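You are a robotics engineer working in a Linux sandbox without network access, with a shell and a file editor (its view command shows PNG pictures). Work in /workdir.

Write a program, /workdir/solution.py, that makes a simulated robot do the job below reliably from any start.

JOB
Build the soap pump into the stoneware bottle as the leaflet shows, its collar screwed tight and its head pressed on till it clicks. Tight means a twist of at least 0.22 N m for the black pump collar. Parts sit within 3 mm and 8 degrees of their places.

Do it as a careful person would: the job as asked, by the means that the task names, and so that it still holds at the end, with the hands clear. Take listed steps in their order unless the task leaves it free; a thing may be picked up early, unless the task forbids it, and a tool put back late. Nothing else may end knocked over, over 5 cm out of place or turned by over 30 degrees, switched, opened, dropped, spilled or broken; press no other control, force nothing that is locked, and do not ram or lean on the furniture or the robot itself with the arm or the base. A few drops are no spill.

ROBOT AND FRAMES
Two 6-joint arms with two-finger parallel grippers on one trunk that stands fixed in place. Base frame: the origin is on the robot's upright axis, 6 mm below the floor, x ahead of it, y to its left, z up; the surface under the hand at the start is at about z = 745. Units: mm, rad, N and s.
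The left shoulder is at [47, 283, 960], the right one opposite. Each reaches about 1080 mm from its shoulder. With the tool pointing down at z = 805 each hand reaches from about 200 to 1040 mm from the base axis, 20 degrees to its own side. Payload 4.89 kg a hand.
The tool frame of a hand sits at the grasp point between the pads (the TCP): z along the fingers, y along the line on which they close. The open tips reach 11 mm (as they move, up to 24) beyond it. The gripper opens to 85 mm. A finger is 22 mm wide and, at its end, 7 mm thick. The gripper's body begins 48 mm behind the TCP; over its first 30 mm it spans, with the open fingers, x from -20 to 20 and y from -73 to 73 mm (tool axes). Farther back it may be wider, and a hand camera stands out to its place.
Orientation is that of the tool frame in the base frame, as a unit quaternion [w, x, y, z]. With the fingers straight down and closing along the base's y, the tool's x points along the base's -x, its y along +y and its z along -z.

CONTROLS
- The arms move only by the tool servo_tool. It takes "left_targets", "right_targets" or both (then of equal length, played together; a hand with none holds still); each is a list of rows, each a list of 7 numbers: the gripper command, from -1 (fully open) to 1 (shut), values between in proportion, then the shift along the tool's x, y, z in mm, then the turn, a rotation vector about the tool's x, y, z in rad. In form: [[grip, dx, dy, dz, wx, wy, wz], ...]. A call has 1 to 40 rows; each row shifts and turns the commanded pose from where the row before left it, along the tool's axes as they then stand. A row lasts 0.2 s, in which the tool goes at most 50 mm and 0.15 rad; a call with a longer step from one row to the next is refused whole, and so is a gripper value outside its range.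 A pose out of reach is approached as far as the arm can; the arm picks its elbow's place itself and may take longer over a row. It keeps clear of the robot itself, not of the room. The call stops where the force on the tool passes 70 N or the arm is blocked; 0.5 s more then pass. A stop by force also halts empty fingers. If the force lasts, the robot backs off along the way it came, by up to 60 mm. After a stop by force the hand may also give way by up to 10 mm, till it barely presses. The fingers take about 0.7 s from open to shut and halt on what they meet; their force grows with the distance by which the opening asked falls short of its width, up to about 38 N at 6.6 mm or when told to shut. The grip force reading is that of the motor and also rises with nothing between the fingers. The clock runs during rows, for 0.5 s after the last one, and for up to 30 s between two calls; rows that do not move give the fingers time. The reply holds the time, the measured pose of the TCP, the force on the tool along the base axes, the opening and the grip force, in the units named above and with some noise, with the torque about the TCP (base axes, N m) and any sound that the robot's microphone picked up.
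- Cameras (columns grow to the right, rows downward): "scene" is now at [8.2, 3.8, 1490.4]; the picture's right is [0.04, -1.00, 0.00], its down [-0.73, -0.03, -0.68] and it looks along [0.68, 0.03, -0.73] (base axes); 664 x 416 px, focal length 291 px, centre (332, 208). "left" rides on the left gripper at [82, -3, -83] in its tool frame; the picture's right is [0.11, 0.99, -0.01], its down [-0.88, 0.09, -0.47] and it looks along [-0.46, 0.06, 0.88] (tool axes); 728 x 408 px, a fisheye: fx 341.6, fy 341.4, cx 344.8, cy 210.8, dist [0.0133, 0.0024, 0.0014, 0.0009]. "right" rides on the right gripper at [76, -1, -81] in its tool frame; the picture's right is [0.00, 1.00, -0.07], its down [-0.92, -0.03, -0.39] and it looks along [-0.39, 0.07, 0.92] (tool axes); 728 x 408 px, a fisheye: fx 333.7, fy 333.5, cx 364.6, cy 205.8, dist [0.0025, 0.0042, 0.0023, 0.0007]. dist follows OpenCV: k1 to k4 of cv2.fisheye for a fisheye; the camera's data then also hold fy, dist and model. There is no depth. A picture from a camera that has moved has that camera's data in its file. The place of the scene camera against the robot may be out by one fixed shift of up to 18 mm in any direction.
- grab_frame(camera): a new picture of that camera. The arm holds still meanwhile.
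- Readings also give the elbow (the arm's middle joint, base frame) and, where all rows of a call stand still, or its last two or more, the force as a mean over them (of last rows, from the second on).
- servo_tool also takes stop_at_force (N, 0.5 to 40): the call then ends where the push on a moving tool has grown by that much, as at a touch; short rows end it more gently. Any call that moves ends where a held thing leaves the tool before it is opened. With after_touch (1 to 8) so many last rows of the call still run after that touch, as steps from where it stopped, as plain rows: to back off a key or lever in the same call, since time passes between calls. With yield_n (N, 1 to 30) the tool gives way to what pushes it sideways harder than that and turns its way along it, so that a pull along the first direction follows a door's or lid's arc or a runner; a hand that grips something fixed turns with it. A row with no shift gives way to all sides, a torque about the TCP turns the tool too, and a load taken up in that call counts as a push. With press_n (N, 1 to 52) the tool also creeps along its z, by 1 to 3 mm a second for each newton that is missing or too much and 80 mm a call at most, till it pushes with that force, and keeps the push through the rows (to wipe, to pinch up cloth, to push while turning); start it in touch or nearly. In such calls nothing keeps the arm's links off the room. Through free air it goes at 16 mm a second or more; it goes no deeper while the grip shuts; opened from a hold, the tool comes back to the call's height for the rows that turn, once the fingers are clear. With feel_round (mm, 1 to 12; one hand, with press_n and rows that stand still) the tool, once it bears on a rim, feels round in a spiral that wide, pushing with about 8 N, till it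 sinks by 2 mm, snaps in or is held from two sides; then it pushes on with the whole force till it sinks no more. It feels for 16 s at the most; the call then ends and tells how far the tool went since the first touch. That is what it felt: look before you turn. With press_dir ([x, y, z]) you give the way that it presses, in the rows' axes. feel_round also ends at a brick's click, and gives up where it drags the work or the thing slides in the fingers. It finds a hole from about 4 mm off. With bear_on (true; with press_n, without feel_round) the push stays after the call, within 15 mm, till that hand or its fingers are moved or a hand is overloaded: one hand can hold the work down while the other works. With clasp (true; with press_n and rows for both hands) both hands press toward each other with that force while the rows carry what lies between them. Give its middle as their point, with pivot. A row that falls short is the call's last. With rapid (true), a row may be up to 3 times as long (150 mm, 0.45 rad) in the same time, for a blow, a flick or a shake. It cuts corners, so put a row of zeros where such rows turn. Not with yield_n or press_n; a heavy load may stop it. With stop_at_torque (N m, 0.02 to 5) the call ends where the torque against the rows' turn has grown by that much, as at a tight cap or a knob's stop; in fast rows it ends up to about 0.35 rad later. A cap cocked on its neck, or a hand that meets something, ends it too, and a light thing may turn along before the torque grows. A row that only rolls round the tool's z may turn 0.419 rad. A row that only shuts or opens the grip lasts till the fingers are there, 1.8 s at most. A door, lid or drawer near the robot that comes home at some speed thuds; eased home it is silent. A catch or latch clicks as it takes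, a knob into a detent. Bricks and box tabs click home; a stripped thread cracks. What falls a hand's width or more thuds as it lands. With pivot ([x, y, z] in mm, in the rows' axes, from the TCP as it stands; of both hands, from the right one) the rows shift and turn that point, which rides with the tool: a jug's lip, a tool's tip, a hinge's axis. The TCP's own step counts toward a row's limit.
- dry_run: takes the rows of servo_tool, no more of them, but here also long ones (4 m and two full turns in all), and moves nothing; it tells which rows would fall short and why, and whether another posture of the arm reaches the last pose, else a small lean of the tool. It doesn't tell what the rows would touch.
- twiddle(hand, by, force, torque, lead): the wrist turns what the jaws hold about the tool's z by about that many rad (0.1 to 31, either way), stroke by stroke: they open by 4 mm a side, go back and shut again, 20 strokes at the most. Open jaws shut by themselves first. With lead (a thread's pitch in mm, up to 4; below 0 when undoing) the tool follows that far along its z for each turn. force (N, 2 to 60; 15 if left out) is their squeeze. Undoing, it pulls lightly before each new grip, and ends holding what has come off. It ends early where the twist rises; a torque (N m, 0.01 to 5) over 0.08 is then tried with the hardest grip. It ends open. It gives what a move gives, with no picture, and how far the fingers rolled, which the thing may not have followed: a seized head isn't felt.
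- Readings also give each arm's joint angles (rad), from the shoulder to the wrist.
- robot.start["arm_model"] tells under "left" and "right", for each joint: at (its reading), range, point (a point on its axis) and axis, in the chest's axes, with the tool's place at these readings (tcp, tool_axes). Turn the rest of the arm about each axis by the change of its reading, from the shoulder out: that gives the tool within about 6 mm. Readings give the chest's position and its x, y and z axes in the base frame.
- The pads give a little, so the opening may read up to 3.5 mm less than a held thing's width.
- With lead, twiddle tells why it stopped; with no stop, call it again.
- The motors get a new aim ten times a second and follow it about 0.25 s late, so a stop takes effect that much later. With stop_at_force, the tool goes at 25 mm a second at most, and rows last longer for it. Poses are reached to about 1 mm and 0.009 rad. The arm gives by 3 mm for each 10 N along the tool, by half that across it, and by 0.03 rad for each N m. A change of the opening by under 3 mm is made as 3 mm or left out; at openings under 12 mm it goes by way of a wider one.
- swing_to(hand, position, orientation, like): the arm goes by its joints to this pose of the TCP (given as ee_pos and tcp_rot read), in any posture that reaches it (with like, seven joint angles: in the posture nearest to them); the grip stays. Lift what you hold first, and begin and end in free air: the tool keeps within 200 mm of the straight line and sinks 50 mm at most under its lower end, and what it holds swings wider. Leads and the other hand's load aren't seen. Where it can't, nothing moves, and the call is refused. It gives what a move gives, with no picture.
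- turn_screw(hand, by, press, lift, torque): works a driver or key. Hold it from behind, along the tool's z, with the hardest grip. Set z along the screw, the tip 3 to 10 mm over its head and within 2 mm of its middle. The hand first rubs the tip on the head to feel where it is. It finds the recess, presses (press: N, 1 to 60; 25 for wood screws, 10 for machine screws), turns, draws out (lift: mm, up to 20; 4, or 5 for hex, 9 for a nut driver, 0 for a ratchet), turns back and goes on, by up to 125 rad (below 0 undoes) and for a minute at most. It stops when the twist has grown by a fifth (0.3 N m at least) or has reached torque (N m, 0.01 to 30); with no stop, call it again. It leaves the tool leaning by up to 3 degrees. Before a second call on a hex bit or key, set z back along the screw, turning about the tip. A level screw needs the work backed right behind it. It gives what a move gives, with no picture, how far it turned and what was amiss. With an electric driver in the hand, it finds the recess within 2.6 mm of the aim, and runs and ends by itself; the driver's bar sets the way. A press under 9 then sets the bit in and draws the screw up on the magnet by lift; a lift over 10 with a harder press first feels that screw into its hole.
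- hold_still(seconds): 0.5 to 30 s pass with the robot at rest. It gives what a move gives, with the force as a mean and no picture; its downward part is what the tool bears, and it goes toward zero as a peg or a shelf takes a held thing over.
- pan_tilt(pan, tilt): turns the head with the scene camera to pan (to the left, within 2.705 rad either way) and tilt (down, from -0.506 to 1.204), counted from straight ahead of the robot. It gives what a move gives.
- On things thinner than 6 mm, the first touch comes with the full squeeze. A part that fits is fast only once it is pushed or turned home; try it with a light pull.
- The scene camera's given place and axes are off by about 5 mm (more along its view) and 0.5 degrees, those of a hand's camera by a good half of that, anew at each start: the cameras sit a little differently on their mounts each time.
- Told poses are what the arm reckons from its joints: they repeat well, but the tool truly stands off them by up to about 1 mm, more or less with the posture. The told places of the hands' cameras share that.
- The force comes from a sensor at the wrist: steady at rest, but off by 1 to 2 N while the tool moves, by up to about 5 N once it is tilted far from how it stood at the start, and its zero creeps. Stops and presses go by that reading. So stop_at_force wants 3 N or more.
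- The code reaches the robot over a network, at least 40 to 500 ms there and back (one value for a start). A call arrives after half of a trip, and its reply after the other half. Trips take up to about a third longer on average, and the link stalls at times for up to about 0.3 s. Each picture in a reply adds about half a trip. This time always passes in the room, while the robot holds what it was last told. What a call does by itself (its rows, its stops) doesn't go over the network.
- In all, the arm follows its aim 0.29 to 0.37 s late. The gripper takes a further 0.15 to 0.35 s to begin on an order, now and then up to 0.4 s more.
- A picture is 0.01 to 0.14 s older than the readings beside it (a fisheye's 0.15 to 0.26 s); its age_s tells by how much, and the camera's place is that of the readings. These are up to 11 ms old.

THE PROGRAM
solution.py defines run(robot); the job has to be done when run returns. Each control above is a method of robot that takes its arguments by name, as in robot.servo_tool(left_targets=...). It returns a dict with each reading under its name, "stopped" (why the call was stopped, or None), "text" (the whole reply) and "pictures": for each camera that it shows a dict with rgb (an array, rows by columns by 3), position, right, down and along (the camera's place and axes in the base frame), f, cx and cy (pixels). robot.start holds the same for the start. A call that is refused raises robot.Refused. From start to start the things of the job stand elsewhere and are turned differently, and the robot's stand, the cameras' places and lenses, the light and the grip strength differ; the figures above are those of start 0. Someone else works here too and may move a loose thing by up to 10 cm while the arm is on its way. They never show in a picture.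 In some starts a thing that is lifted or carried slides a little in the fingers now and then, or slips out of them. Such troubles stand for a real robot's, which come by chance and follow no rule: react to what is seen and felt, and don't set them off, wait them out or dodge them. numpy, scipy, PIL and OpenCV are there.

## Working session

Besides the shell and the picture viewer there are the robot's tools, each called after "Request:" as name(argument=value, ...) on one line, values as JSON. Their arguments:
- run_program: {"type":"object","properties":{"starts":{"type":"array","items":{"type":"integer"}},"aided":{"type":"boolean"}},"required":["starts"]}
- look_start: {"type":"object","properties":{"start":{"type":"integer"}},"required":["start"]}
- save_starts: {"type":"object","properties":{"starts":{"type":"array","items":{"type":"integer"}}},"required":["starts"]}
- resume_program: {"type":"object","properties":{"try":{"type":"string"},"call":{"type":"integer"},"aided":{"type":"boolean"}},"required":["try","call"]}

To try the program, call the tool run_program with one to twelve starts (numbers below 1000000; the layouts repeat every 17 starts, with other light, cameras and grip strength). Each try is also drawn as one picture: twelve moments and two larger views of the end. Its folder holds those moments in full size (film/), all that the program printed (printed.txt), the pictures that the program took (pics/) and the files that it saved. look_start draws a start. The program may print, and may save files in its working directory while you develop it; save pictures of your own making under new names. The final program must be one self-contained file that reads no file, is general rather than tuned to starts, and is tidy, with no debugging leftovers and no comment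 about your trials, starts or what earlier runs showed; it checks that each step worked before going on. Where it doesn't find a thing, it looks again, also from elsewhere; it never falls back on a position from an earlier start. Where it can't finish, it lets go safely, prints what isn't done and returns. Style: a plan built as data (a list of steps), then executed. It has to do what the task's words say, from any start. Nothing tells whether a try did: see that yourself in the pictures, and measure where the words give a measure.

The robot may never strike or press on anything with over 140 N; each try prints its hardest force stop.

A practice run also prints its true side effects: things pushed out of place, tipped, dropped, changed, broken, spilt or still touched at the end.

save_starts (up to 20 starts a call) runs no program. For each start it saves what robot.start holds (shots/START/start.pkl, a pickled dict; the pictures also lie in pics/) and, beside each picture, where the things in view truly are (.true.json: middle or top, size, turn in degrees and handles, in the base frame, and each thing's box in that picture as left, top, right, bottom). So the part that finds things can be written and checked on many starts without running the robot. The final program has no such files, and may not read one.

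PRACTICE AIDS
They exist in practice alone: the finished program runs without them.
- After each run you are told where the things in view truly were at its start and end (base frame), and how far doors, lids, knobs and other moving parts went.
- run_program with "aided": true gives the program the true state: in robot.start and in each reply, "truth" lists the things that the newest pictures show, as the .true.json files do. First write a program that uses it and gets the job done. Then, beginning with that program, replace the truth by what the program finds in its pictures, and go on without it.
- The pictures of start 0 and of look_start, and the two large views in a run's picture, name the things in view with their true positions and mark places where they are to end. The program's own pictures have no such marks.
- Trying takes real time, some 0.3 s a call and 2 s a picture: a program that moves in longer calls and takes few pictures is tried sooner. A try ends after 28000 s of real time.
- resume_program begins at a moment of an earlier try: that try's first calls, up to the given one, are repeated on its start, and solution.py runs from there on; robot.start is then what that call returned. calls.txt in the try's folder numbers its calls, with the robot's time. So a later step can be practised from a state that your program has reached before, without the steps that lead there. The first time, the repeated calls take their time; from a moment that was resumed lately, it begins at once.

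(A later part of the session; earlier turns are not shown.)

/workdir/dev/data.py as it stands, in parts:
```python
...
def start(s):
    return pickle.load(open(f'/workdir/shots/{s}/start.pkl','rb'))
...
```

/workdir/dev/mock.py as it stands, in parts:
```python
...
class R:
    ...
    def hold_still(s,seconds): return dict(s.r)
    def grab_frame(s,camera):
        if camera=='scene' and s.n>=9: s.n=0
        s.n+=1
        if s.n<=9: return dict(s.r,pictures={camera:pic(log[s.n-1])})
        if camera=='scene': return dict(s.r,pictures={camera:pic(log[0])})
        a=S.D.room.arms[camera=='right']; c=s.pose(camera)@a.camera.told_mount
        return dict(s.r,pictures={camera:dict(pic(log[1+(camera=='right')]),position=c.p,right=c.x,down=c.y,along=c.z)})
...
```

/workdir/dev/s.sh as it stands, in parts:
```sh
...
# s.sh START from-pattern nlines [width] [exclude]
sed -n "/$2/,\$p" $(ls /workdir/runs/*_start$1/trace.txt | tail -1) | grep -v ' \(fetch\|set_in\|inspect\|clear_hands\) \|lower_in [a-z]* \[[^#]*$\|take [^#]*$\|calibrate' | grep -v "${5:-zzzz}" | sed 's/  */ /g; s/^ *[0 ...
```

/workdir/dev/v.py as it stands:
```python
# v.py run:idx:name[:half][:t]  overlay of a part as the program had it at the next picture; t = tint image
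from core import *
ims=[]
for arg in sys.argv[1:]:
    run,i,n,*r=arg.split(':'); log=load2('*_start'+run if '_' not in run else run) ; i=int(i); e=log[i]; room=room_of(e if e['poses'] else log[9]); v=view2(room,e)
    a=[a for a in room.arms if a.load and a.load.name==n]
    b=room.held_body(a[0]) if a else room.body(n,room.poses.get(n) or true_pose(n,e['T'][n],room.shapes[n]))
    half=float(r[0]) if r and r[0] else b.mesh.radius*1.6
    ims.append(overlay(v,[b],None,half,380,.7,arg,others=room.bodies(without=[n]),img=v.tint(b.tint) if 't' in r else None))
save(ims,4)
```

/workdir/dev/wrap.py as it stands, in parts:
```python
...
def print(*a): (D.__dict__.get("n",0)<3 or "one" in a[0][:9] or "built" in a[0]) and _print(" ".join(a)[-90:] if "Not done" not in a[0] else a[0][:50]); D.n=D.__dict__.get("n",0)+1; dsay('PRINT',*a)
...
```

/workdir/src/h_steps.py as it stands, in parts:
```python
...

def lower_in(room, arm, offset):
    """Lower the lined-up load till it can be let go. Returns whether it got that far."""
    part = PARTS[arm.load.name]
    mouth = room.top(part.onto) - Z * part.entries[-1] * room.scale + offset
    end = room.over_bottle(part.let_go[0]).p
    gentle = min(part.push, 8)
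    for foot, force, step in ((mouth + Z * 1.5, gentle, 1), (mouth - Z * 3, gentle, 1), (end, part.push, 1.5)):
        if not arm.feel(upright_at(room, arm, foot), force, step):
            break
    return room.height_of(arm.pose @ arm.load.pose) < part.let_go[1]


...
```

```bash
cd /workdir && for d in runs/04[3478]_*; do echo -n "${d##*/} "; sed -n '/install ball/,/inspect . *ball\|inspect [a-z]* ball/p' $d/trace.txt | sed -n '/lower_in/,$p' | grep 'STOP\|lower_in.*#' | head -3 | sed 's/  */ /g; s/^ *[0-9]* [0-9]* [0-9]* //; s/lower_in//; s/\[0. 0. 0.\]//; s/m0...//' | cut -c1-80 | tr '\n' '|'; echo; done; sed -n '130,148p' runs/048_start237/calls.txt | cut -c1-260
```

```text
043_start200 STOP 2 (left hand): force | left  #44 -> True  rel [-0.1 -0.1] h 148.9 tilt 0.1 [0.8 0.2 0.4]|
043_start201 STOP 2 (left hand): force | left  #35 -> True  rel [-0.5 0.1] h 148.4 tilt 0.3 [-0.3 -0.1 0.4]|
043_start202 STOP 2 (left hand): force | left  #35 -> True  rel [-0.3 0.1] h 148.2 tilt 0.2 [-0.1 0.1 0.3]|
043_start203 STOP 2 (left hand): force | left  #42 -> True  rel [ 0.1 -0.2] h 148.8 tilt 0.1 [-0.1 -0.1 0.1]|
043_start204 STOP 3 (left hand): force | left  #53 -> True  rel [ 0. -0.4] h 149.7 tilt 0.1 [0.4 0.4 0.5]|
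043_start205 STOP 5 (left hand): force | left  #35 -> True  rel [-0.6 -0.5] h 149.8 tilt 0.3 [-0.4 -0.2 1. ]|
043_start206 STOP 5 (left hand): force | left  #33 -> True  rel [0.3 0.1] h 150.6 tilt 0.3 [-0.8 -0.4 0.9]|
043_start207 STOP 3 (left hand): force | left  #46 -> True  rel [-0.1 -0.6] h 150.0 tilt 0.3 [ 0.5 0.5 -0.1]|
043_start208 STOP 3 (left hand): force | left  #35 -> True  rel [-0. -0.1] h 149.3 tilt 0.2 [-0.2 -0.2 1.1]|
043_start209 STOP 2 (left hand): force | left  #33 -> True  rel [ 0.2 -0.3] h 149.1 tilt 0.2 [ 0. -0.2 -0.2]|
043_start210 STOP 3 (left hand): force | left  #53 -> True  rel [-0.1 -0.3] h 149.0 tilt 0.3 [-0.3 -0.3 -0.3]|
043_start211 STOP 3 (left hand): force | left  #55 -> True  rel [-0.6 -0.1] h 149.5 tilt 0.0 [-0.3 0.3 0.5]|
044_start208 STOP 3 (left hand): force | left  #53 -> True  rel [-0.6 -0.2] h 149.8 tilt 0.1 [-0.3 0. 0.8]|
044_start212 STOP 2 (left hand): force | left  #35 -> True  rel [0.3 0.2] h 148.4 tilt 0.0 [-0.1 0.8 0.4]|
044_start213 STOP 2 (left hand): force | left  #40 -> True  rel [0.3 0.6] h 148.7 tilt 0.2 [-0.3 -0.4 0.7]|
044_start214 STOP 2 (left hand): force | left  #33 -> True  rel [0. 0.1] h 149.0 tilt 0.1 [-0.2 0.2 1. ]|
044_start215 STOP 3 (left hand): force | left  #33 -> True  rel [-0.1 -0.2] h 149.3 tilt 0.5 [-0.3 0.3 0.4]|
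044_start216  left  #35 -> True  rel [ 0.1 -0.7] h 147.8 tilt 0.2 [0. 0.3 3.2]|
044_start217 STOP 3 (left hand): force | left  #73 -> True  rel [-0.1 -0.4] h 149.3 tilt 0.2 [-0.7 -0.1 0.4]|
044_start218 STOP 2 (left hand): force | left  #42 -> True  rel [-0.2 -0.4] h 148.7 tilt 0.3 [-0.3 1.5 -0.2]|
044_start219 STOP 3 (left hand): force | left  #35 -> True  rel [-0.2 -0.7] h 149.4 tilt 0.0 [-0.7 -0.2 1.7]|
044_start220 STOP 2 (left hand): force | left  #33 -> True  rel [ 0.1 -0.1] h 148.7 tilt 0.3 [-0.2 -0.1 0.4]|
044_start221 STOP 3 (left hand): force | left  #42 -> True  rel [-0.3 -0.1] h 149.0 tilt 0.4 [-0.3 0.2 0.6]|
044_start222 STOP 3 (left hand): force | left  #37 -> True  rel [0.1 0.1] h 149.4 tilt 0.1 [-0.3 0.2 0.8]|
047_start223 STOP 3 (left hand): force | left  #41 -> True  rel [-0.4 -0.2] h 149.3 tilt 0.0 [0.1 0.7 1.1]|
047_start224 STOP 3 (left hand): force | left  #35 -> True  rel [ 0.4 -0.3] h 149.8 tilt 0.1 [0.2 0. 0. ]|
047_start225  left  #42 -> True  rel [0.1 0. ] h 147.3 tilt 0.3 [-0.1 0.3 3.3]|
047_start226 STOP 3 (left hand): force | left  #35 -> True  rel [-0.1 -0.5] h 149.5 tilt 0.2 [ 0.7 -0.1 0.7]|
047_start227  left  #60 -> True  rel [-0.5 0.4] h 148.2 tilt 0.4 [0.1 0.3 4.2]|
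047_start228 STOP 5 (left hand): force | left  #33 -> True  rel [-0.2 -0.2] h 149.8 tilt 0.2 [-0.2 0.2 1.4]|
047_start229 STOP 3 (left hand): force | left  #33 -> True  rel [0.1 0. ] h 149.1 tilt 0.3 [-0.4 -0.1 0.7]|
047_start230 STOP 3 (left hand): force | left  #33 -> True  rel [ 0.1 -0.4] h 149.4 tilt 0.4 [ 0.5 -0.3 1.1]|
047_start231 STOP 3 (left hand): force | left  #35 -> True  rel [-0.3 0.4] h 150.0 tilt 0.1 [ 0. 0. -0.2]|
047_start232  left  #68 -> True  rel [-0.3 0.4] h 147.7 tilt 0.5 [-0.7 -0.3 4.2]|
047_start233 STOP 3 (left hand): force | left  #33 -> True  rel [-0.1 -0.6] h 149.7 tilt 0.2 [-0.1 -0.7 0.7]|
047_start234 STOP 2 (left hand): force | left  #42 -> True  rel [0.2 0.1] h 149.0 tilt 0.2 [-0.6 0.2 0.6]|
048_start230 STOP 3 (left hand): force | left  #39 -> True  rel [-0.8 0.4] h 149.5 tilt 0.1 [ 0.5 -0.6 1.2]|
048_start235 STOP 2 (left hand): force | left  #42 -> True  rel [0.5 0.3] h 148.8 tilt 0.1 [-0.7 0.5 1.1]|
048_start236 STOP 2 (left hand): force | left  #35 -> True  rel [-0.1 -0.4] h 148.9 tilt 0.0 [-0.1 -0.2 0.5]|
048_start237 STOP 5 (left hand): force | left  #35 -> True  rel [ 0.5 -0.2] h 151.2 tilt 0.2 [0. 0.1 0.4]|
048_start238 STOP 3 (left hand): force | left  #42 -> True  rel [-0.1 -0.5] h 149.7 tilt 0.3 [0.1 0.1 0.8]|
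048_start239 STOP 3 (left hand): force | left  #42 -> True  rel [ 0.6 -0.6] h 149.6 tilt 0.0 [ 0.2 -0.1 0.1]|
048_start240 STOP 2 (left hand): force | left  #33 -> True  rel [ 0.3 -0. ] h 148.6 tilt 0.1 [-0.1 -0.1 0.4]|
048_start241 STOP 5 (left hand): force | left  #35 -> True  rel [-0. -0.2] h 150.0 tilt 0.1 [-0.3 0.4 1.1]|
048_start242 STOP 3 (left hand): force | left  #35 -> True  rel [-0.7 -0.5] h 148.8 tilt 0.2 [ 0.3 0. -0.1]|
048_start243 STOP 6 (left hand): force | left  #35 -> True  rel [-0.1 0. ] h 149.8 tilt 0.2 [-0.6 -0.5 0.4]|
048_start244 STOP 3 (left hand): force | left  #60 -> True  rel [0.2 0.1] h 149.3 tilt 0.1 [ 0. -0.5 1.3]|
048_start245 STOP 3 (left hand): force | left  #35 -> True  rel [-0.5 -0.3] h 149.7 tilt 0.1 [-0.3 -0.1 0.9]|
130 229.8 s grab_frame
131 230.9 s hold_still
132 231.0 s grab_frame
133 233.0 s servo_tool
134 234.1 s hold_still
135 234.2 s grab_frame
136 235.4 s hold_still
137 235.5 s grab_frame
138 237.3 s servo_tool
139 239.2 s servo_tool
140 240.3 s hold_still
141 242.0 s servo_tool
142 244.0 s servo_tool
143 245.9 s servo_tool
144 251.3 s servo_tool
145 253.9 s servo_tool
146 255.0 s hold_still
147 255.1 s grab_frame
148 257.6 s servo_tool
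```

```bash
cd /workdir/dev && python v.py 048_start237:34:ball:28 048_start237:35:ball:28 048_start237:36:seal:30 048_start237:33:ball:28 && echo ok
```

```text
ok
```

View /workdir/dev/m.png

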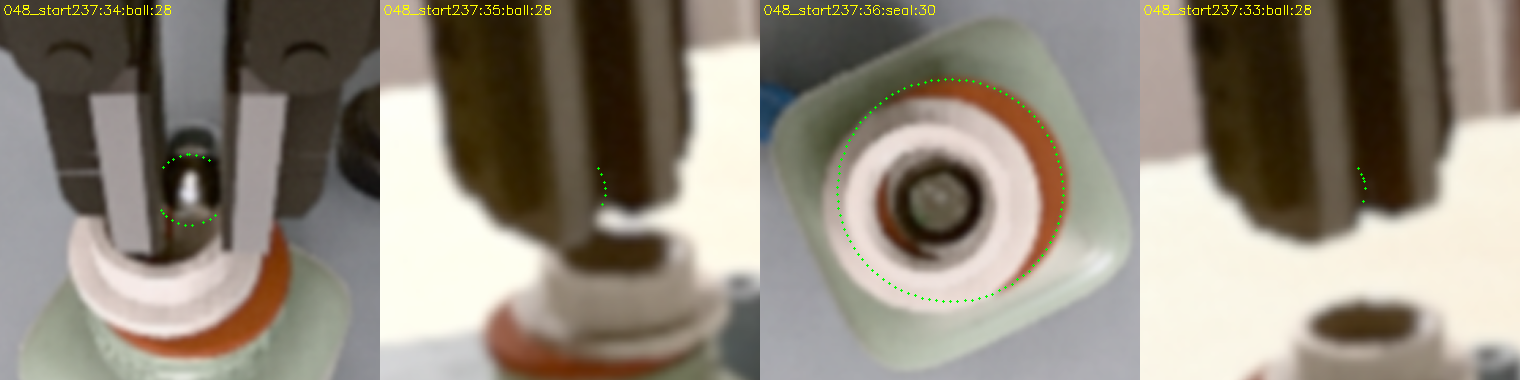

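```bash
cd /workdir/dev && python v.py 048_start237:16:seal:30 048_start237:17:seal:30 048_start237:27:seal:40 048_start237:28:seal:40 048_start237:29:seal:30 048_start237:30:seal:30 048_start237:37:seal:30 048_start238:43:seal:30 && echo ok; cd ..; sed -n '40,71p' runs/048_start237/trace.txt | sed 's/  */ /g' | cut -c1-170
```

```text
ok
 23 29 54 try_at spring [828.1 -60.8 752.5] 90 #8 -> (0.09 P[813.9 -70.9 760.1] tilt 90.0 az 114) m0.13 
 23 29 54 try_at spring [934.3 -37.2 752.5] 0 #8 -> (0.08 P[937.6 -37. 752.5] tilt 0.0 az 0) m0.08 
 23 29 54 try_at spring [934.3 -37.2 752.5] 90 #8 -> (0.21 P[912.9 -25.3 760.1] tilt 90.0 az 67) m0.25 
 23 29 54 spot spring None #8 -> P[925. 151.4 752.5] tilt 0.0 az -1 m0.25 
 23 29 54 spot ball None #8 -> P[772.6 157. 764.3] tilt 0.0 az -5 m0.25 
 23 29 55 try_at piston [819.5 -68.1 752.5] 0 #8 -> (0.57 P[820.7 -67.8 752.5] tilt 0.0 az -8) m0.57 
 23 29 55 try_at piston [819.5 -68.1 752.5] 94 #8 -> (0.21 P[814.8 -71.1 761.2] tilt 86.0 az 121) m0.26 
 23 29 55 spot piston None #8 -> P[820.7 -67.8 752.5] tilt 0.0 az -8 m0.26 
 23 29 55 search ()
 23 29 55 install seal
 23 29 55 fetch seal
 27 50 71 track seal #9 -> True m0.71 
 27 50 71 take right seal w34 lean 0 pad [ 0. 0. -5.]
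 29 56 76 STOP 11 (right hand): force 
 33 62 85 take right seal w34 lean 0 pad [ 0. 0. -5.] #9 -> None m0.71 opening 15.5
 33 62 85 set_in right
 39 73 100 track_bottle () #11 -> True m0.37 [787.3 -25.1 752.8] 174.7 
 39 73 101 track_load right #11 -> 0.56 m0.55 inhand [-0.2 -0.3 27. ] rel [-0.1 0.2] h 154.6 tilt 1.2 
 44 78 108 track_bottle () #13 -> True m0.37 [786.8 -25.6 752.9] 174.5 
 44 78 109 track_load right #13 -> 0.58 m0.58 inhand [ 0.3 -0.1 26.9] rel [-0.6 -0. ] h 142.7 tilt 0.7 
 44 78 109 lower_in right [ 0. 0. -0.]
 47 83 116 STOP 3 (right hand): force 
 48 84 118 lower_in right [ 0. 0. -0.] #13 -> True m0.58 rel [ 0.2 -0.2] h 136.8 tilt 0.2 [-0.6 0.8 0.6]
 50 88 122 inspect right seal
 54 90 126 track_bottle (seal) #15 -> True m0.38 [787. -25.3 752.9] 174.5 
 54 90 126 spot_on_bottle seal #15 -> P[787. -25.3 882.4] tilt 0.0 az 175 m0.65 rel [0. 0.] h 136.2 tilt 0.0 
 54 90 126 press_home seal 20 (22 31 40 48)
 59 102 136 STOP 11 (right hand): force 
 64 113 167 STOP 6 (right hand): the held thing left the tool []
 66 116 169 inspect right seal
 70 119 173 track_bottle (seal) #17 -> True m0.39 [787.3 -25.2 753.1] 174.4 
 70 119 173 spot_on_bottle seal #17 -> P[787.3 -25.2 877.4] tilt 0.0 az 174 m0.62 rel [0. 0.] h 130.8 tilt 0.0 
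```

```bash
cd /workdir && sed -n '195,298p' src/f_find.py; cat src/e_room.py
```

```text
    best = SEEN, None
    for place in [stand + Z] * stand_counts + places:         # the ball can sit on the stand's rim
        trials = [try_at(room, name, place, tilt, views, others) for tilt in part.rests]
        if name in room.last_seen and not part.shiny and any(score > 0.2 for score, _ in trials):
            trials += try_leaning(room, name, place, views, others)
        for score, pose in trials:
            score -= doubt(pose.outward(points[-1]))
            if score > best[0] and gap_to(solids, pose.outward(points)) > -3:
                best = score, pose
        if best[0] > PLAINLY_SEEN:
            break
    return with_label_ahead(room, best[1], views, others) if best[1] and name == 'bottle' else best[1]


def track(room, name, view):
    """Refit a part that should lie where it was seen. Returns whether it may still do so."""
    body, others = room.body(name), room.bodies(without=[name])
    if room.poses[name] is room.ball_stand or Trace(view, body, others).share < 0.55:
        return True
    score = best_match(body, [body.pose], [view], flat_shifts(6), others)
    if PARTS[name].shiny:
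        return score > SEEN and norm(body.pose.p - room.poses[name].p) < 4
    if max(score, refine(name, body, [view], others)) < SEEN:
        return False
    room.poses[name] = body.pose
    return True


def move_bottle(room, pose):
    """Note the bottle's new pose; what is built into it goes along."""
    move = pose @ room.poses.get('bottle', pose).inverse()
    room.poses.update({name: move @ room.poses[name] for name in room.built}, bottle=pose)


def in_the_way(room, fitted, unsure):
    """What may block the view of the fitted parts. The unsure ones may sit on the bottle, at or over their seats."""
    return room.bodies(without=[*fitted, *unsure]) + [room.body(name, room.over_bottle(PARTS[name].seat + rise))
                                                      for name in unsure for rise in (0, 8)]


def fit_bottle(room, views, load=None, unsure=()):
    """Fit the bottle with what is surely built into it, and a held part (its body, by name) along with them.
    The later views are tied to the first by all of these."""
    sure = [name for name in room.built if name not in unsure and not PARTS[name].sunk]
    fast = [name for name in sure if PARTS[name].snug and room.is_home(name)]
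    loose = {name: room.body(name, room.centred(room.poses[name]), SWAY_GIVE) for name in sure if not PARTS[name].snug}
    bottle = replace(room.body('bottle', give=STAND_GIVE), riders=[room.body(name) for name in fast])
    bodies = dict(load or {}, bottle=bottle, **loose)
    fit(product(views, bodies.values()), in_the_way(room, [*bodies, *fast], unsure), loose=views[1:])
    move_bottle(room, bottle.pose)
    room.poses.update({name: room.centred(body.pose, play=2) for name, body in loose.items()})


def track_bottle(room, views, unsure=()):
    """Refit the bottle, which may have shifted a little. Returns whether it is there."""
    bottle, others = room.body('bottle'), in_the_way(room, ['bottle'], unsure)
    best_match(bottle, [bottle.pose.twisted(yaw) for yaw in (0, -6, 6)], views, flat_shifts(6), others)
    move_bottle(room, bottle.pose)
    fit_bottle(room, views, unsure=unsure)
    return match(room.body('bottle'), views, NO_SHIFT, others)[0] > FAINTLY_SEEN


def track_load(room, arm, views):
    """Refit the part in a hand, which may have slid or swung between the pads. Returns its score."""
    hand, others = arm.pose, room.bodies(without=[arm.load.name])
    body = room.held_body(arm, HELD_GIVE)
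    swings = [spun(body.pose, body.pose.outward(arm.load.pinch), turn(hand.y * a * DEG)) for a in span(12, 3)]
    slid = replace(body)
    best_match(slid, swings, views, lattice(span(7, 0.7), [0], span(7, 0.7)) @ hand.R.T, others)
    score = best_fit(body, [(replace(body), 0), (slid, 0.04)], views, others)
    fit_bottle(room, views, {arm.load.name: body})
    arm.load.pose = hand.inverse() @ body.pose
    return score


def spot_on_bottle(room, name, views):
    """The pose of a part that sits on the bottle's axis, at or over its seat; None if it doesn't."""
    part, others = PARTS[name], room.bodies(without=[name])
    seat = room.over_bottle(part.seat)
    body = room.body(name, seat, UPWARD_GIVE if part.snug else PLAY_GIVE)
    yaws = [seat.twisted(yaw) for yaw in span(180 * part.faced, 5)]
    heights = np.arange(-2, part.let_go[1] - part.seat + 5, 0.4)
    best_match(body, yaws, views, lattice([0], [0], heights), others)
    if best_fit(body, [(body, 0)], views, others) < SEEN:
        return None
    if name == 'chamber':       # the bare seal has much the same edges as its flange
        flange = body.pose.outward((14.7 * circle(24) + 127 * Z) * room.scale)
        if np.mean([sample(view.tint('red'), view.project(flange)) for view in views]) > 0.4:
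            return None
    return seat if part.snug and body.pose.p[2] < seat.p[2] + 1 else body.pose


def light_in_bore(room, view, radii):
    """Looking down the chamber: how light it is at the ball's level, this far off the axis."""
    rings = np.vstack([radius * room.scale * circle(24) for radius in radii])
    return np.median(light_at(view, room.over_bottle(102).outward(rings)))


def spot_in_chamber(room, name, view):
    """The ball shows as a light disc within a black ring, and the spring's coils light up that ring."""
    ball_is_bare = light_in_bore(room, view, (6.8, 7.6)) < 0.42 * light_in_bore(room, view, (1, 2, 3))
    return room.over_bottle(PARTS[name].seat) if ball_is_bare == (name == 'ball') else None


# ---------------------------------------------------------------- the room, and ways through it

TABLE_Z = 745.0       # about: the cameras measure it
NEAREST = 290.0       # parts aren't looked for nearer to the robot than this
FAR = 40.0            # gaps wider than this aren't told apart


class Room:
    """What is known of the things on the table, and where an arm can go among them."""

    def __init__(self, robot):
        self.robot = robot
        self.poses = {}           # the parts that stand or lie somewhere, by name
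        self.built = []           # those of them that sit in or on the bottle
        self.last_seen = {}       # where each of the other parts was last
        self.false_leads = {name: [] for name in PARTS}     # where they seemed to be, but were not
        self.blocked_hands = []   # poses that a hand could not get down to
        self.bottle_lost = True   # its place has to be found before anything else
        self.arms = [Arm(robot, side, self.last_seen) for side in ('left', 'right')]
        self.table_z, self.furniture = TABLE_Z, []

    def furnish(self, board):
        """Lay out the fixed things by the board's place and size."""
        self.board, self.scale = board.pose, board.size
        self.half = BOARD_HALF * self.scale
        self.table_z = self.board.p[2] - BOARD_THICKNESS * self.scale
        self.shapes = {name: Shape(name, self.scale) for name in PARTS}
        leaflet = self.board @ Pose([self.half[0] + 10, 0, -BOARD_THICKNESS], turn(Y * 18 * DEG))
        leaflet_room = (0, -320, 0), (150, 320, 290)
        pegs = [(self.board @ Pose([x, y, 0]), radius, height) for x, y, radius, height in np.array(PEGS) * self.scale]
        table = box(Pose(), (200, -900, 0), (1500, 900, self.table_z))
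        slab, slab_room = (box(self.board, (*-self.half - margin, -20), (*self.half + margin, 0)) for margin in (0, 4))
        posts = [cylinder(foot, 0, height, radius) for foot, radius, height in pegs]
        self.solids = [table, slab, *posts]                                         # no part can lie inside these
        self.furniture = [table, slab_room, box(leaflet, *leaflet_room), *posts]    # the arms keep out of these
        self.fixtures = [Body(Mesh(box_loft(*leaflet_room)), leaflet),              # these block the view
                         *(Body(Mesh(turned_loft(((0, 0), (0, radius), (height, radius), (height, 0)), 16)), foot)
                           for foot, radius, height in pegs)]
        self.ball_stand = pegs[0][0].shifted(Z * 12.5 * self.scale)

    def other(self, arm):
        return self.arms[arm is self.arms[0]]

    def ground(self, points):
        """The places on the board or the table that lie under these points."""
        on_board = (abs(self.board.inward(points)[..., :2]) < self.half).all(-1)
        return points * (1, 1, 0) + np.where(on_board, self.board.p[2], self.table_z)[..., None] * Z

    def over_bottle(self, height):
        """The pose at this nominal height on the bottle's axis."""
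        return self.poses['bottle'].shifted(Z * height * self.scale)

    def height_of(self, pose):
        """The nominal height of a pose over the bottle's foot."""
        return (pose.p[2] - self.poses['bottle'].p[2]) / self.scale

    def centred(self, pose, play=0.0):
        """The pose, shifted to within this play of the bottle's axis."""
        off = (pose.p - self.poses['bottle'].p) * (1, 1, 0)
        return pose.shifted(unit(off) * min(norm(off), play) - off)

    def top(self, name):
        return self.poses[name].outward(Z * self.shapes[name].height)

    def forget(self, name):
        """Give up the pose of a part. Returns where its bulk was."""
        self.last_seen[name] = self.poses.pop(name).outward(Z * PARTS[name].bulk * self.scale)
        return self.last_seen[name]

    def safe_height(self):
        """A height at which a hand passes over whatever may stand on the table unseen."""
        return self.board.p[2] + (185 + 45 * bool(self.built) if self.bottle_lost else 95)

    def is_over_bottle(self, place):
        return norm((place - self.poses['bottle'].p)[:2]) < 25

    def is_home(self, name, slack=2.7):
        return name in self.built and norm(self.poses[name].p - self.over_bottle(PARTS[name].seat).p) < slack

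    def body(self, name, pose=None, give=NO_GIVE):
        body = Body(self.shapes[name].mesh, pose or self.poses[name], give, PARTS[name].tint)
        if body.tint == 'white' and body.middle[2] > self.board.p[2] + 50:
            body.tint = None        # white stands out from the board, but not from the room
        return body

    def held_body(self, arm, give=NO_GIVE):
        body = self.body(arm.load.name, arm.pose @ arm.load.pose, give)
        if PARTS[arm.load.name].soft:
            body.mesh = body.mesh.squashed(arm.opening / arm.load.width)
        return body

    def bodies(self, without=()):
        return (self.fixtures + [self.body(name) for name in self.poses if name not in without]
                + [self.held_body(arm) for arm in self.arms if arm.load and arm.load.name not in without])

    def part_blocks(self, without=()):
        return [Block(pose @ block.pose, block.half, block.radius)
                for name, pose in self.poses.items() if name not in without for block in self.shapes[name].blocks]

    def gauge(self, arm, opening, without=(), other_pose=None, spare=2):
        """A function that gives the gaps between the arm at a pose and each obstacle."""
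        blocks = self.furniture + self.part_blocks(without)
        points = hand_points(opening)
        if arm.load and arm.load.name not in without:
            points = np.vstack([points, arm.load.pose.outward(self.shapes[arm.load.name].points)])
        spread = norm(points + 50 * Z).max()
        other = self.other(arm)
        other_pose = other_pose or other.pose
        other_links = other.links(other_pose)
        blocks += [Block(other_pose @ Pose(box.mean(0)), (box[1] - box[0]) / 2 + 5)
                   for box in hand_boxes(other.opening)]
        blocks.append(cylinder(other_pose, -300, -95, 48))

        def gaps(pose):
            least = np.full(len(blocks) + 1, FAR)
            if not arm.reaches(pose, spare):
                return least - np.inf
            links = arm.links(pose)
            apart = norm(links[:, None, :3] - other_links[:, :3]) - links[:, 3:] - other_links[:, 3]
            least[-1] = min(FAR, apart.min() - 15)
            hand = pose.outward(points)
            centres = np.vstack([links[:, :3], pose.p - 50 * pose.z])
            for i, block in enumerate(blocks):
                away = block.distance(centres)
                least[i] = min(FAR, (away[:-1] - links[:, 3]).min())
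                if away[-1] - spread < least[i]:
                    least[i] = min(least[i], block.distance(hand).min())
            return least
        return gaps

    def route(self, arm, goal, opening=None, other_pose=None):
        """Waypoints that lead up, across and down to the goal and keep clear; None if there are none."""
        gaps = self.gauge(arm, opening or arm.opening, other_pose=other_pose, spare=0)
        start = arm.pose
        at_start, at_goal = max(gaps(start).min(), -FAR), gaps(goal).min()
        if at_goal < 1 or not arm.reaches(goal):
            return None

        def clear(pose, widening):
            wanted = min(at_start + widening * norm(pose.p - start.p), at_goal + widening * norm(pose.p - goal.p))
            return gaps(pose).min() >= min(wanted - 1.5, 5 + 80 * widening)

        def raised(end, level, back, lean):
            if end.p[2] >= level:
                return end
            outward = heading(azimuth(end.p - arm.base))
            leaning = turn(np.cross(outward, Z) * lean * DEG) @ end.R
            return Pose(end.p + Z * (level - end.p[2]) - back * outward, leaning)

        bends = (0, 0), (0, 25), (70, 0), (120, 25)
        for widening, height, bend in product((0.25, 0.06, 0), (240, 310, 380, 440), bends):
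            waypoints = [raised(end, self.table_z + height, *bend) for end in (start, goal)] + [goal]
            poses = [pose for a, b in zip([start] + waypoints, waypoints) for pose in arm.between(a, b, 15, 0.15)]
            if all(clear(pose, widening) for pose in waypoints + poses[::-5] + poses):
                return waypoints
        return None

    def travel(self, arm, goal):
        waypoints = self.route(arm, goal)
        if waypoints is None:
            raise Trouble(f'the {arm.side} arm finds no free way')
        if not arm.follow(waypoints, step=25 if arm.load else 40) or norm(arm.pose.p - goal.p) > 8:
            raise Trouble(f'the {arm.side} arm was stopped on its way')

    def travel_to_any(self, arm, goals):
        """Go to the first of these poses that is free. Returns whether there was one."""
        gaps = self.gauge(arm, arm.opening)
        goal = next((goal for goal in goals if gaps(goal).min() > 14 and self.route(arm, goal)), None)
        if goal:
            self.travel(arm, goal)
        return bool(goal)

    def park(self, arm):
        if norm(arm.pose.p - arm.parking.p) > 10:
            self.travel(arm, arm.parking)
```

View /workdir/dev/m.png

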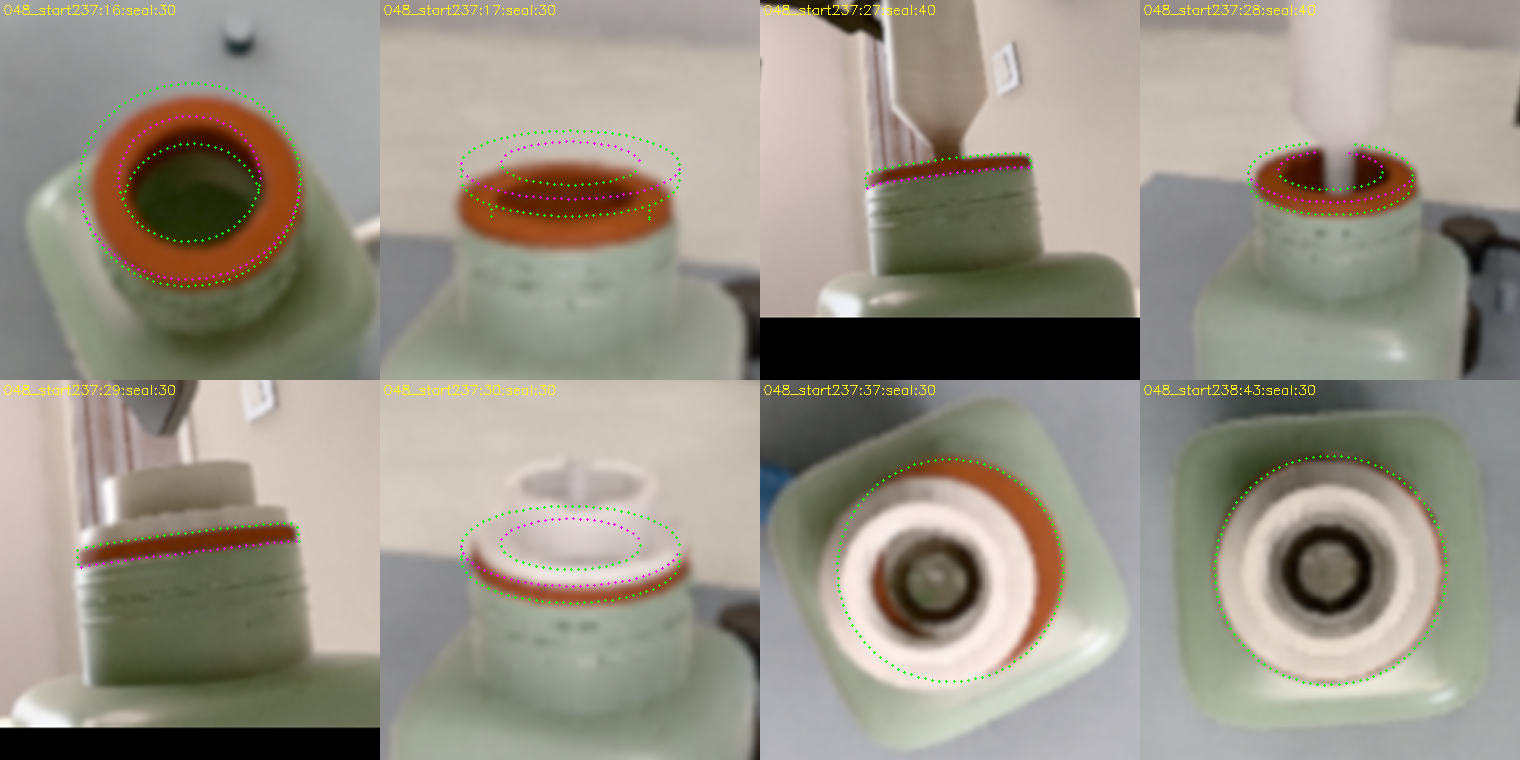

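```bash
cd /workdir && cat dev/state.py; sed -n '105,131p' runs/048_start237/calls.txt | tr '\n' ';'; ls runs/048_start237/film; cat src/d_arm.py
```

```text
# state.py RUN idx : code that restores the room as it was at that picture
import sys,pickle,numpy as np
e=pickle.load(open('/workdir/runs/%s/log2.pkl'%sys.argv[1],'rb'))[int(sys.argv[2])]
def L(v): return v.round(6).tolist() if isinstance(v,np.ndarray) else {k:L(x) for k,x in v.items()} if isinstance(v,dict) else [L(x) for x in v] if isinstance(v,(list,tuple)) else float(v) if isinstance(v,np.floating) else v
print('\nST=',L({k:e[k] for k in ('cams','loads','poses','built','board','call')}))
print('''
def restore(robot):
    p=robot.start['pictures']
    for k in ('left','right'): p[k]=p.get(k) or robot.grab_frame(camera=k)['pictures'][k]
    room=Room(Spy(robot)); b=ST['board']; room.furnish(Body(board_mesh(),Pose(*b[:2]),size=b[2])); room.bottle_lost=False
    room.poses.update({n:Pose(*v) for n,v in ST['poses'].items()}); room.built+=ST['built']
    if 'ball' in room.poses and norm(room.poses['ball'].p-room.ball_stand.p)<.01: room.poses['ball']=room.ball_stand
    for a in room.arms:
        a.camera.mount=Pose(*ST['cams'][a.side][1])
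        if a.side in ST['loads']:
            n,*v=ST['loads'][a.side]; g=PARTS[n].grips[0]; a.load=Hold(n,Pose(*v),Z*g.height*room.scale,g.width*room.scale); a.asked_opening=0
    return room
def run(robot):
    try: trial(restore(robot),robot)
    except Exception: _print(traceback.format_exc()[-400:])
    finally: pickle.dump(D.log,open('log2.pkl','wb')); open('trace.txt','w').write('\\n'.join(D.lines)+'\\n')
''')
print('call',e['call'],file=sys.stderr)
105 172.2 s grab_frame;106 174.2 s servo_tool;107 176.2 s servo_tool;108 181.5 s servo_tool;109 183.5 s servo_tool;110 185.4 s servo_tool;111 186.5 s hold_still;112 186.6 s grab_frame;113 187.8 s hold_still;114 187.8 s grab_frame;115 195.9 s servo_tool;116 198.0 s servo_tool;117 202.4 s servo_tool;118 203.5 s hold_still;119 203.6 s grab_frame;120 206.4 s servo_tool;121 210.6 s servo_tool;122 213.3 s servo_tool;123 215.2 s servo_tool;124 216.2 s servo_tool;125 218.0 s servo_tool;126 222.2 s servo_tool;127 224.1 s servo_tool;128 228.6 s servo_tool;129 229.7 s hold_still;130 229.8 s grab_frame;131 230.9 s hold_still;00_0s.png
01_59s.png
02_96s.png
03_158s.png
04_251s.png
05_355s.png
06_546s.png
07_716s.png
08_883s.png
09_1095s.png
10_1283s.png
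11_1550s.png
# ---------------------------------------------------------------- the arms

FULL_OPENING = 85.0
PAD_HALF_WIDTH = 11.0


class Trouble(Exception):
    """A step did not work out."""


class NoRoom(Trouble):
    """There is no room for a hand at a part."""


@dataclass
class Hold:
    """A part in a hand: its pose in the tool frame, the point of it that is pinched, and its width there."""
    name: str
    pose: Pose
    pinch: np.ndarray
    width: float
    shut_to: float = 0


def tip_reach(opening):
    """How far the finger tips stand beyond the TCP: they swing on links of 57 mm."""
    return np.sqrt(57.2 ** 2 - (opening / 2 - 6.2) ** 2) - 32.6


def hand_boxes(opening):
    """Boxes (low corner, high corner) in the tool frame that hold the gripper and its camera."""
    tip, y = tip_reach(opening), opening / 2
    finger = np.array([
        [(-PAD_HALF_WIDTH, y, tip - 38), (PAD_HALF_WIDTH, y + 7.5, tip)],
        [(-8, y + 7.5, tip - 38), (8, y + 13.5, tip - 6)],
        [(-19.5, y - 1, tip - 55), (19.5, y + 16, tip - 37)],
        [(-15, y + 16, tip - 62), (15, y + 34, tip - 42)],
        [(-20, min(y - 1, 30), -96), (20, 66 + opening / 12, tip - 55)]])
    mirrored = np.sort(finger * (1, -1, 1), axis=1)
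    body = np.array([
        [(-20, -36, -100), (20, 36, -47)],
        [(-56, -19, -122), (-28, 19, -82)],
        [(36, -18, -128), (101, 18, -82)]])
    return np.vstack([finger, mirrored, body])


def box_points(box, spacing):
    """Points on the faces of a box."""
    counts = np.ceil((box[1] - box[0]) / spacing).astype(int) + 1
    grid = np.stack(np.meshgrid(*[np.linspace(0, 1, n) for n in counts]), -1).reshape(-1, 3)
    return box[0] + grid[((grid == 0) | (grid == 1)).any(1)] * (box[1] - box[0])


def hand_points(opening):
    return np.vstack([box_points(box, 6 if box[0, 2] > -30 else 14) for box in hand_boxes(opening)])


class Arm:
    """One arm: its readings, its reach and its moves."""

    def __init__(self, robot, side, last_seen):
        self.robot, self.side, self.last_seen = robot, side, last_seen
        start = robot.start
        chest = Pose(start['chest position'], np.transpose(start['chest axes']))
        model = start['arm_model'][side]
        base, shoulder, _, elbow, wrist1, wrist2, _ = chest.outward(model['point'])
        across, flange_axis = chest.R @ model['axis'][1], chest.R @ model['axis'][6]
        tcp = chest.outward(model['tcp'])
        self.base = base
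        self.offsets = [(q - base) @ across for q in (shoulder, elbow, wrist2)]
        self.upper = norm(np.cross(elbow - shoulder, across))
        self.fore = norm(np.cross(wrist1 - elbow, across))
        self.wrist = norm(np.cross(tcp - wrist2, flange_axis))
        self.tool = abs((tcp - wrist2) @ flange_axis)
        self.roll_limit = model['range'][6][1] - 0.06
        self.sign = np.sign(base[1])
        self.parking = self.rolled(np.array([520, 330 * self.sign - 70, 1080]), -Z, 0)
        self.load, self.clicked = None, False
        self.read(start)
        self.asked_opening = min(self.opening, FULL_OPENING)
        self.camera = Camera(self.pose, start['pictures'][side])

    def read(self, reply):
        w, x, y, z = reply[self.side + '_tcp_rot']
        self.pose = Pose(reply[self.side + '_ee_pos'], Rotation.from_quat([x, y, z, w]).as_matrix())
        self.opening = reply[self.side + '_width']
        self.force = np.array(reply[self.side + '_ft_force'])
        self.torque = np.array(reply[self.side + '_wrist_torque'])
        self.clicked |= bool(re.search(r'heard:.*(snap|click)', reply['text']))
        if self.load:
            name = self.load.name
            self.last_seen[name] = (self.pose @ self.load.pose).outward(self.load.pinch)
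            if self.opening < 3:
                self.load = None
                raise Trouble(f'the {name} has slipped out of the fingers')
        return reply

    # -- reach

    def wrist_axes(self, p, z):
        """For the TCP at p with the fingers along z: the elbow's axis, the middle wrist joint's."""
        out = p - self.tool * z - self.base
        swing = azimuth(out) - np.arcsin(np.clip(self.offsets[2] / norm(out[:2]), -1, 1))
        across = heading(swing + np.pi / 2)
        return across, unit(np.cross(z, across))

    def roll(self, pose):
        """How far the last joint is turned from its middle at this pose."""
        _, ahead = self.wrist_axes(pose.p, pose.z)
        return np.arctan2(ahead @ pose.y, -ahead @ pose.x)

    def rolled(self, p, z, roll):
        _, ahead = self.wrist_axes(p, z)
        return Pose(p, axes_from(z, -ahead) @ turn(Z * roll))

    def wrist_places(self, pose):
        """The elbow's axis, the middle wrist joint's, and the stretch that the upper arm and forearm span."""
        across, ahead = self.wrist_axes(pose.p, pose.z)
        return across, ahead, pose.p - self.tool * pose.z - self.wrist * ahead - self.offsets[2] * across - self.base

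    def reaches(self, pose, spare=1):
        """Whether the arm gets to a pose with this many small margins to spare. A hand that points far
        to the arm's own side meets the forearm, and one that points far the other way locks the wrist."""
        across, _, stretch = self.wrist_places(pose)
        return (212 + 4 * spare < norm(stretch) < self.upper + self.fore - 4 - 2 * spare
                and -0.9 + 0.01 * spare < self.sign * across @ pose.z < 0.76 - 0.015 * spare
                and abs(self.roll(pose)) < self.roll_limit - 0.02 * spare)

    def links(self, pose):
        """Spheres (x, y, z, radius) that hold the arm at this pose."""
        across, ahead, stretch = self.wrist_places(pose)
        wrist3 = pose.p - self.tool * pose.z
        wrist2 = wrist3 - self.wrist * ahead
        length = min(norm(stretch), self.upper + self.fore - 1)
        bend = np.arccos((self.upper ** 2 + length ** 2 - self.fore ** 2) / (2 * self.upper * length))
        elbow = self.base + turn(-bend * across) @ stretch * self.upper / length
        inner, outer = self.offsets[0] * across, self.offsets[1] * across
        wrist1 = self.base + stretch + outer
        capsules = [(pose.p - 125 * pose.z, wrist3 - 25 * pose.z, 41),
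                    (wrist3, wrist2 - 25 * ahead, 47),
                    (wrist2, wrist1 - 25 * unit(inner), 48),
                    (wrist1, elbow + outer, 50),
                    (elbow + outer, elbow + inner, 72),
                    (elbow + inner, self.base + inner, 65)]
        return np.array([(*c, r) for a, b, r in capsules
                         for c in np.linspace(a, b, int(norm(b - a) / (0.7 * r)) + 2)])

    def between(self, a, b, step, turn_step):
        """Poses from a (left out) to b that keep the last joint within its range."""
        roll_a, roll_b = self.roll(a), self.roll(b)
        lean = unit(np.cross(a.z, b.z)) * angle_between(a.z, b.z)
        count = max(1, int(np.ceil(norm(b.p - a.p) / step)))
        while True:
            poses = [self.rolled(a.p + t * (b.p - a.p), turn(t * lean) @ a.z, roll_a + t * (roll_b - roll_a))
                     for t in np.linspace(0, 1, count + 1)]
            most = max(norm(turn_vector(u.R.T @ v.R)) for u, v in zip(poses, poses[1:]))
            if most <= turn_step:
                return poses[1:]
            count = int(count * most / turn_step) + 1

    # -- moves

    def rest(self):
        self.read(self.robot.hold_still(seconds=0.5))

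    def servo(self, steps, **options):
        """Play rows of shifts and turns. Returns whether they ran without a stop."""
        grip = 1 - 2 * self.asked_opening / FULL_OPENING
        rows = [[float(v) for v in (grip, *step)] for step in steps]
        stopped = self.read(self.robot.servo_tool(**{self.side + '_targets': rows}, **options))['stopped']
        if stopped and self.load:
            self.rest()
        return not stopped

    def follow(self, waypoints, step=35.0, turn_step=0.14, **options):
        """Go through the waypoints. Returns whether the arm got there without a stop."""
        poses = [self.pose]
        for waypoint in waypoints:
            poses += self.between(poses[-1], waypoint, step, turn_step)
        changes = [a.inverse() @ b for a, b in zip(poses, poses[1:])]
        steps = [(*c.p, *turn_vector(c.R)) for c in changes]
        return all(self.servo(steps[i:i + 40], **options) for i in range(0, len(steps), 40))

    def feel(self, goal, force=5.0, step=1.5):
        """Go slowly toward the goal until a touch. Returns whether the arm got there."""
        return self.follow([goal], step=step, turn_step=0.05, stop_at_force=force)

    def back_off(self, way, distance):
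        """Go this far along a way, or as far as the arm reaches."""
        goals = (self.pose.shifted(way * d) for d in np.arange(distance, 0, -5.0))
        goal = next(filter(self.reaches, goals), self.pose)
        if not any(self.follow([goal], step=8) for _ in range(2)):      # leaving a touch may end the first call
            raise Trouble(f'the {self.side} hand is held back')

    def set_jaws(self, opening):
        self.asked_opening = float(np.clip(opening, 0, FULL_OPENING))
        if abs(self.opening - self.asked_opening) > 1:
            self.servo(np.zeros((3, 6)))
```

```bash
cd /workdir && cat > solution.py <<'EOF'
def show(robot):
    for cam in ('scene', 'left', 'right'):
        r = robot.grab_frame(camera=cam)
        for t in r['truth']:
            if t['name'].split()[-1] in ('chamber', 'seal'):
                print(round(r['t']), cam, t['name'].split()[-1], t['centre'], t['tilt'], t['yaw'])
        if any('chamber' in t['name'] for t in r['truth']):
            break
def run(robot):
    show(robot)
    for _ in range(2):
        robot.hold_still(seconds=20)
        show(robot)
EOF
```

```text
(no output)
```

Request:
resume_program(try="048_start237", call=114, aided=true)

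```text
start 237: the program crashed; ended at 188 s after 1 calls; force stops 0; side effects: none; picture: runs/049_start237/film.png
truly, at the start (base frame, mm): red neck seal middle [700.0, -94.0, 758.0], turned -120.0 degrees; white pump chamber middle [900.0, -14.0, 763.0], turned 78.0 degrees; pump spring middle [925.0, 152.0, 767.0], turned -3.0 degrees; blue piston middle [820.0, -67.0, 781.0], turned -33.0 degrees; yellow lock sleeve middle [583.0, -173.0, 752.0], turned 33.0 degrees; black pump collar middle [775.0, -167.0, 768.0], turned 165.0 degrees; black pump head middle [748.0, -243.0, 765.0], turned -110.0 degrees; stoneware bottle middle [787.0, -25.0, 819.0], turned -95.0 degrees
truly, at the end (base frame, mm): red neck seal middle [788.0, -24.0, 883.0], turned -60.0 degrees; white pump chamber middle [788.0, -24.0, 834.0], turned 122.0 degrees; steel valve ball middle [773.0, 158.0, 771.0], turned -95.0 degrees; pump spring middle [925.0, 152.0, 767.0], turned -3.0 degrees; blue piston middle [820.0, -67.0, 781.0], turned -33.0 degrees; yellow lock sleeve middle [583.0, -173.0, 752.0], turned 33.0 degrees; black pump collar middle [775.0, -167.0, 768.0], turned 165.0 degrees; black pump head middle [749.0, -243.0, 765.0], turned -110.0 degrees; stoneware bottle middle [788.0, -24.0, 819.0], turned -95.0 degrees; pump parts board middle [839.0, -29.0, 776.0], turned -95.0 degrees; pump leaflet middle [1088.0, -49.0, 877.0], turned -95.0 degrees
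Traceback (most recent call last):
  File "solution.py", line 10, in run
    show(robot)
    ~~~~^^^^^^^
  File "solution.py", line 6, in show
    print(round(r['t']), cam, t['name'].split()[-1], t['centre'], t['tilt'], t['yaw'])
                ~^^^^^
KeyError: 't'
```

Request:
resume_program(try="048_start237", call=115, aided=true)

```text
start 237: the program crashed; ended at 196 s after 1 calls; force stops 0; side effects: none; picture: runs/050_start237/film.png
truly, at the start (base frame, mm): red neck seal middle [700.0, -94.0, 758.0], turned -120.0 degrees; white pump chamber middle [900.0, -14.0, 763.0], turned 78.0 degrees; pump spring middle [925.0, 152.0, 767.0], turned -3.0 degrees; blue piston middle [820.0, -67.0, 781.0], turned -33.0 degrees; yellow lock sleeve middle [583.0, -173.0, 752.0], turned 33.0 degrees; black pump collar middle [775.0, -167.0, 768.0], turned 165.0 degrees; black pump head middle [748.0, -243.0, 765.0], turned -110.0 degrees; stoneware bottle middle [787.0, -25.0, 819.0], turned -95.0 degrees
truly, at the end (base frame, mm): red neck seal middle [788.0, -24.0, 883.0], turned -60.0 degrees; white pump chamber middle [788.0, -24.0, 834.0], turned 122.0 degrees; steel valve ball middle [773.0, 158.0, 771.0], turned -95.0 degrees; pump spring middle [925.0, 152.0, 767.0], turned -3.0 degrees; blue piston middle [820.0, -67.0, 781.0], turned -33.0 degrees; yellow lock sleeve middle [583.0, -173.0, 752.0], turned 33.0 degrees; black pump collar middle [775.0, -167.0, 768.0], turned 165.0 degrees; black pump head middle [749.0, -243.0, 765.0], turned -110.0 degrees; stoneware bottle middle [788.0, -24.0, 819.0], turned -95.0 degrees; pump parts board middle [839.0, -29.0, 776.0], turned -95.0 degrees; pump leaflet middle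 [1088.0, -49.0, 877.0], turned -95.0 degrees
Traceback (most recent call last):
  File "solution.py", line 10, in run
    show(robot)
    ~~~~^^^^^^^
  File "solution.py", line 6, in show
    print(round(r['t']), cam, t['name'].split()[-1], t['centre'], t['tilt'], t['yaw'])
                ~^^^^^
KeyError: 't'
```

```bash
cd /workdir && cat > solution.py <<'EOF'
def show(robot):
    for cam in ('scene', 'left', 'right'):
        r = robot.grab_frame(camera=cam)
        for t in r['truth']:
            if t['name'].split()[-1] in ('chamber', 'seal', 'bottle'):
                print(cam, t['name'].split()[-1], t['centre'], t['tilt'], t['yaw'])
        if any('chamber' in t['name'] for t in r['truth']):
            break
def run(robot):
    show(robot)
    for _ in range(2):
        robot.hold_still(seconds=20)
        show(robot)
EOF
```

```text
(no output)
```

Request:
resume_program(try="048_start237", call=125, aided=true)

```text
start 237: the program ran to its end; ended at 260 s after 5 calls; force stops 0; side effects: sp ball is still touched; picture: runs/051_start237/film.png
truly, at the start (base frame, mm): red neck seal middle [700.0, -94.0, 758.0], turned -120.0 degrees; white pump chamber middle [900.0, -14.0, 763.0], turned 78.0 degrees; pump spring middle [925.0, 152.0, 767.0], turned -3.0 degrees; blue piston middle [820.0, -67.0, 781.0], turned -33.0 degrees; yellow lock sleeve middle [583.0, -173.0, 752.0], turned 33.0 degrees; black pump collar middle [775.0, -167.0, 768.0], turned 165.0 degrees; black pump head middle [748.0, -243.0, 765.0], turned -110.0 degrees; stoneware bottle middle [787.0, -25.0, 819.0], turned -95.0 degrees
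truly, at the end (base frame, mm): red neck seal middle [787.0, -24.0, 883.0], turned -58.0 degrees; white pump chamber middle [789.0, -23.0, 834.0], turned 123.0 degrees; steel valve ball middle [773.0, 157.0, 812.0], turned -95.0 degrees; pump spring middle [925.0, 152.0, 767.0], turned -3.0 degrees; blue piston middle [820.0, -67.0, 781.0], turned -33.0 degrees; yellow lock sleeve middle [583.0, -173.0, 752.0], turned 33.0 degrees; black pump collar middle [775.0, -167.0, 768.0], turned 165.0 degrees; black pump head middle [749.0, -243.0, 765.0], turned -110.0 degrees; stoneware bottle middle [788.0, -24.0, 819.0], turned -95.0 degrees; pump parts board middle [839.0, -29.0, 776.0], turned -95.0 degrees; pump leaflet middle [1088.0, -49.0, 877.0], turned -95.0 degrees
scene seal [787.0, -24.0, 883.0] 2 -58.0
scene chamber [789.0, -23.0, 834.0] 2 123.0
scene bottle [788.0, -24.0, 819.0] 0 -95.0
scene seal [787.0, -24.0, 883.0] 2 -58.0
scene chamber [789.0, -23.0, 834.0] 2 123.0
scene bottle [788.0, -24.0, 819.0] 0 -95.0
scene seal [787.0, -24.0, 883.0] 2 -58.0
scene chamber [789.0, -23.0, 834.0] 2 123.0
scene bottle [788.0, -24.0, 819.0] 0 -95.0
```

```bash
cd /workdir && cat > solution.py <<'EOF'
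def run(robot):
    print([robot.start.get(k) for k in ('left_ee_pos', 'right_ee_pos', 'left_elbow', 'right_elbow')])
    for wait in (0, 30):
        if wait:
            robot.hold_still(seconds=wait)
        r = robot.grab_frame(camera='scene')
        print(wait, [(t['name'].split()[-1], t['centre'], t['tilt'], t['yaw']) for t in r['truth'] if t['name'].split()[-1] in ('chamber', 'seal')])
EOF
```

```text
(no output)
```

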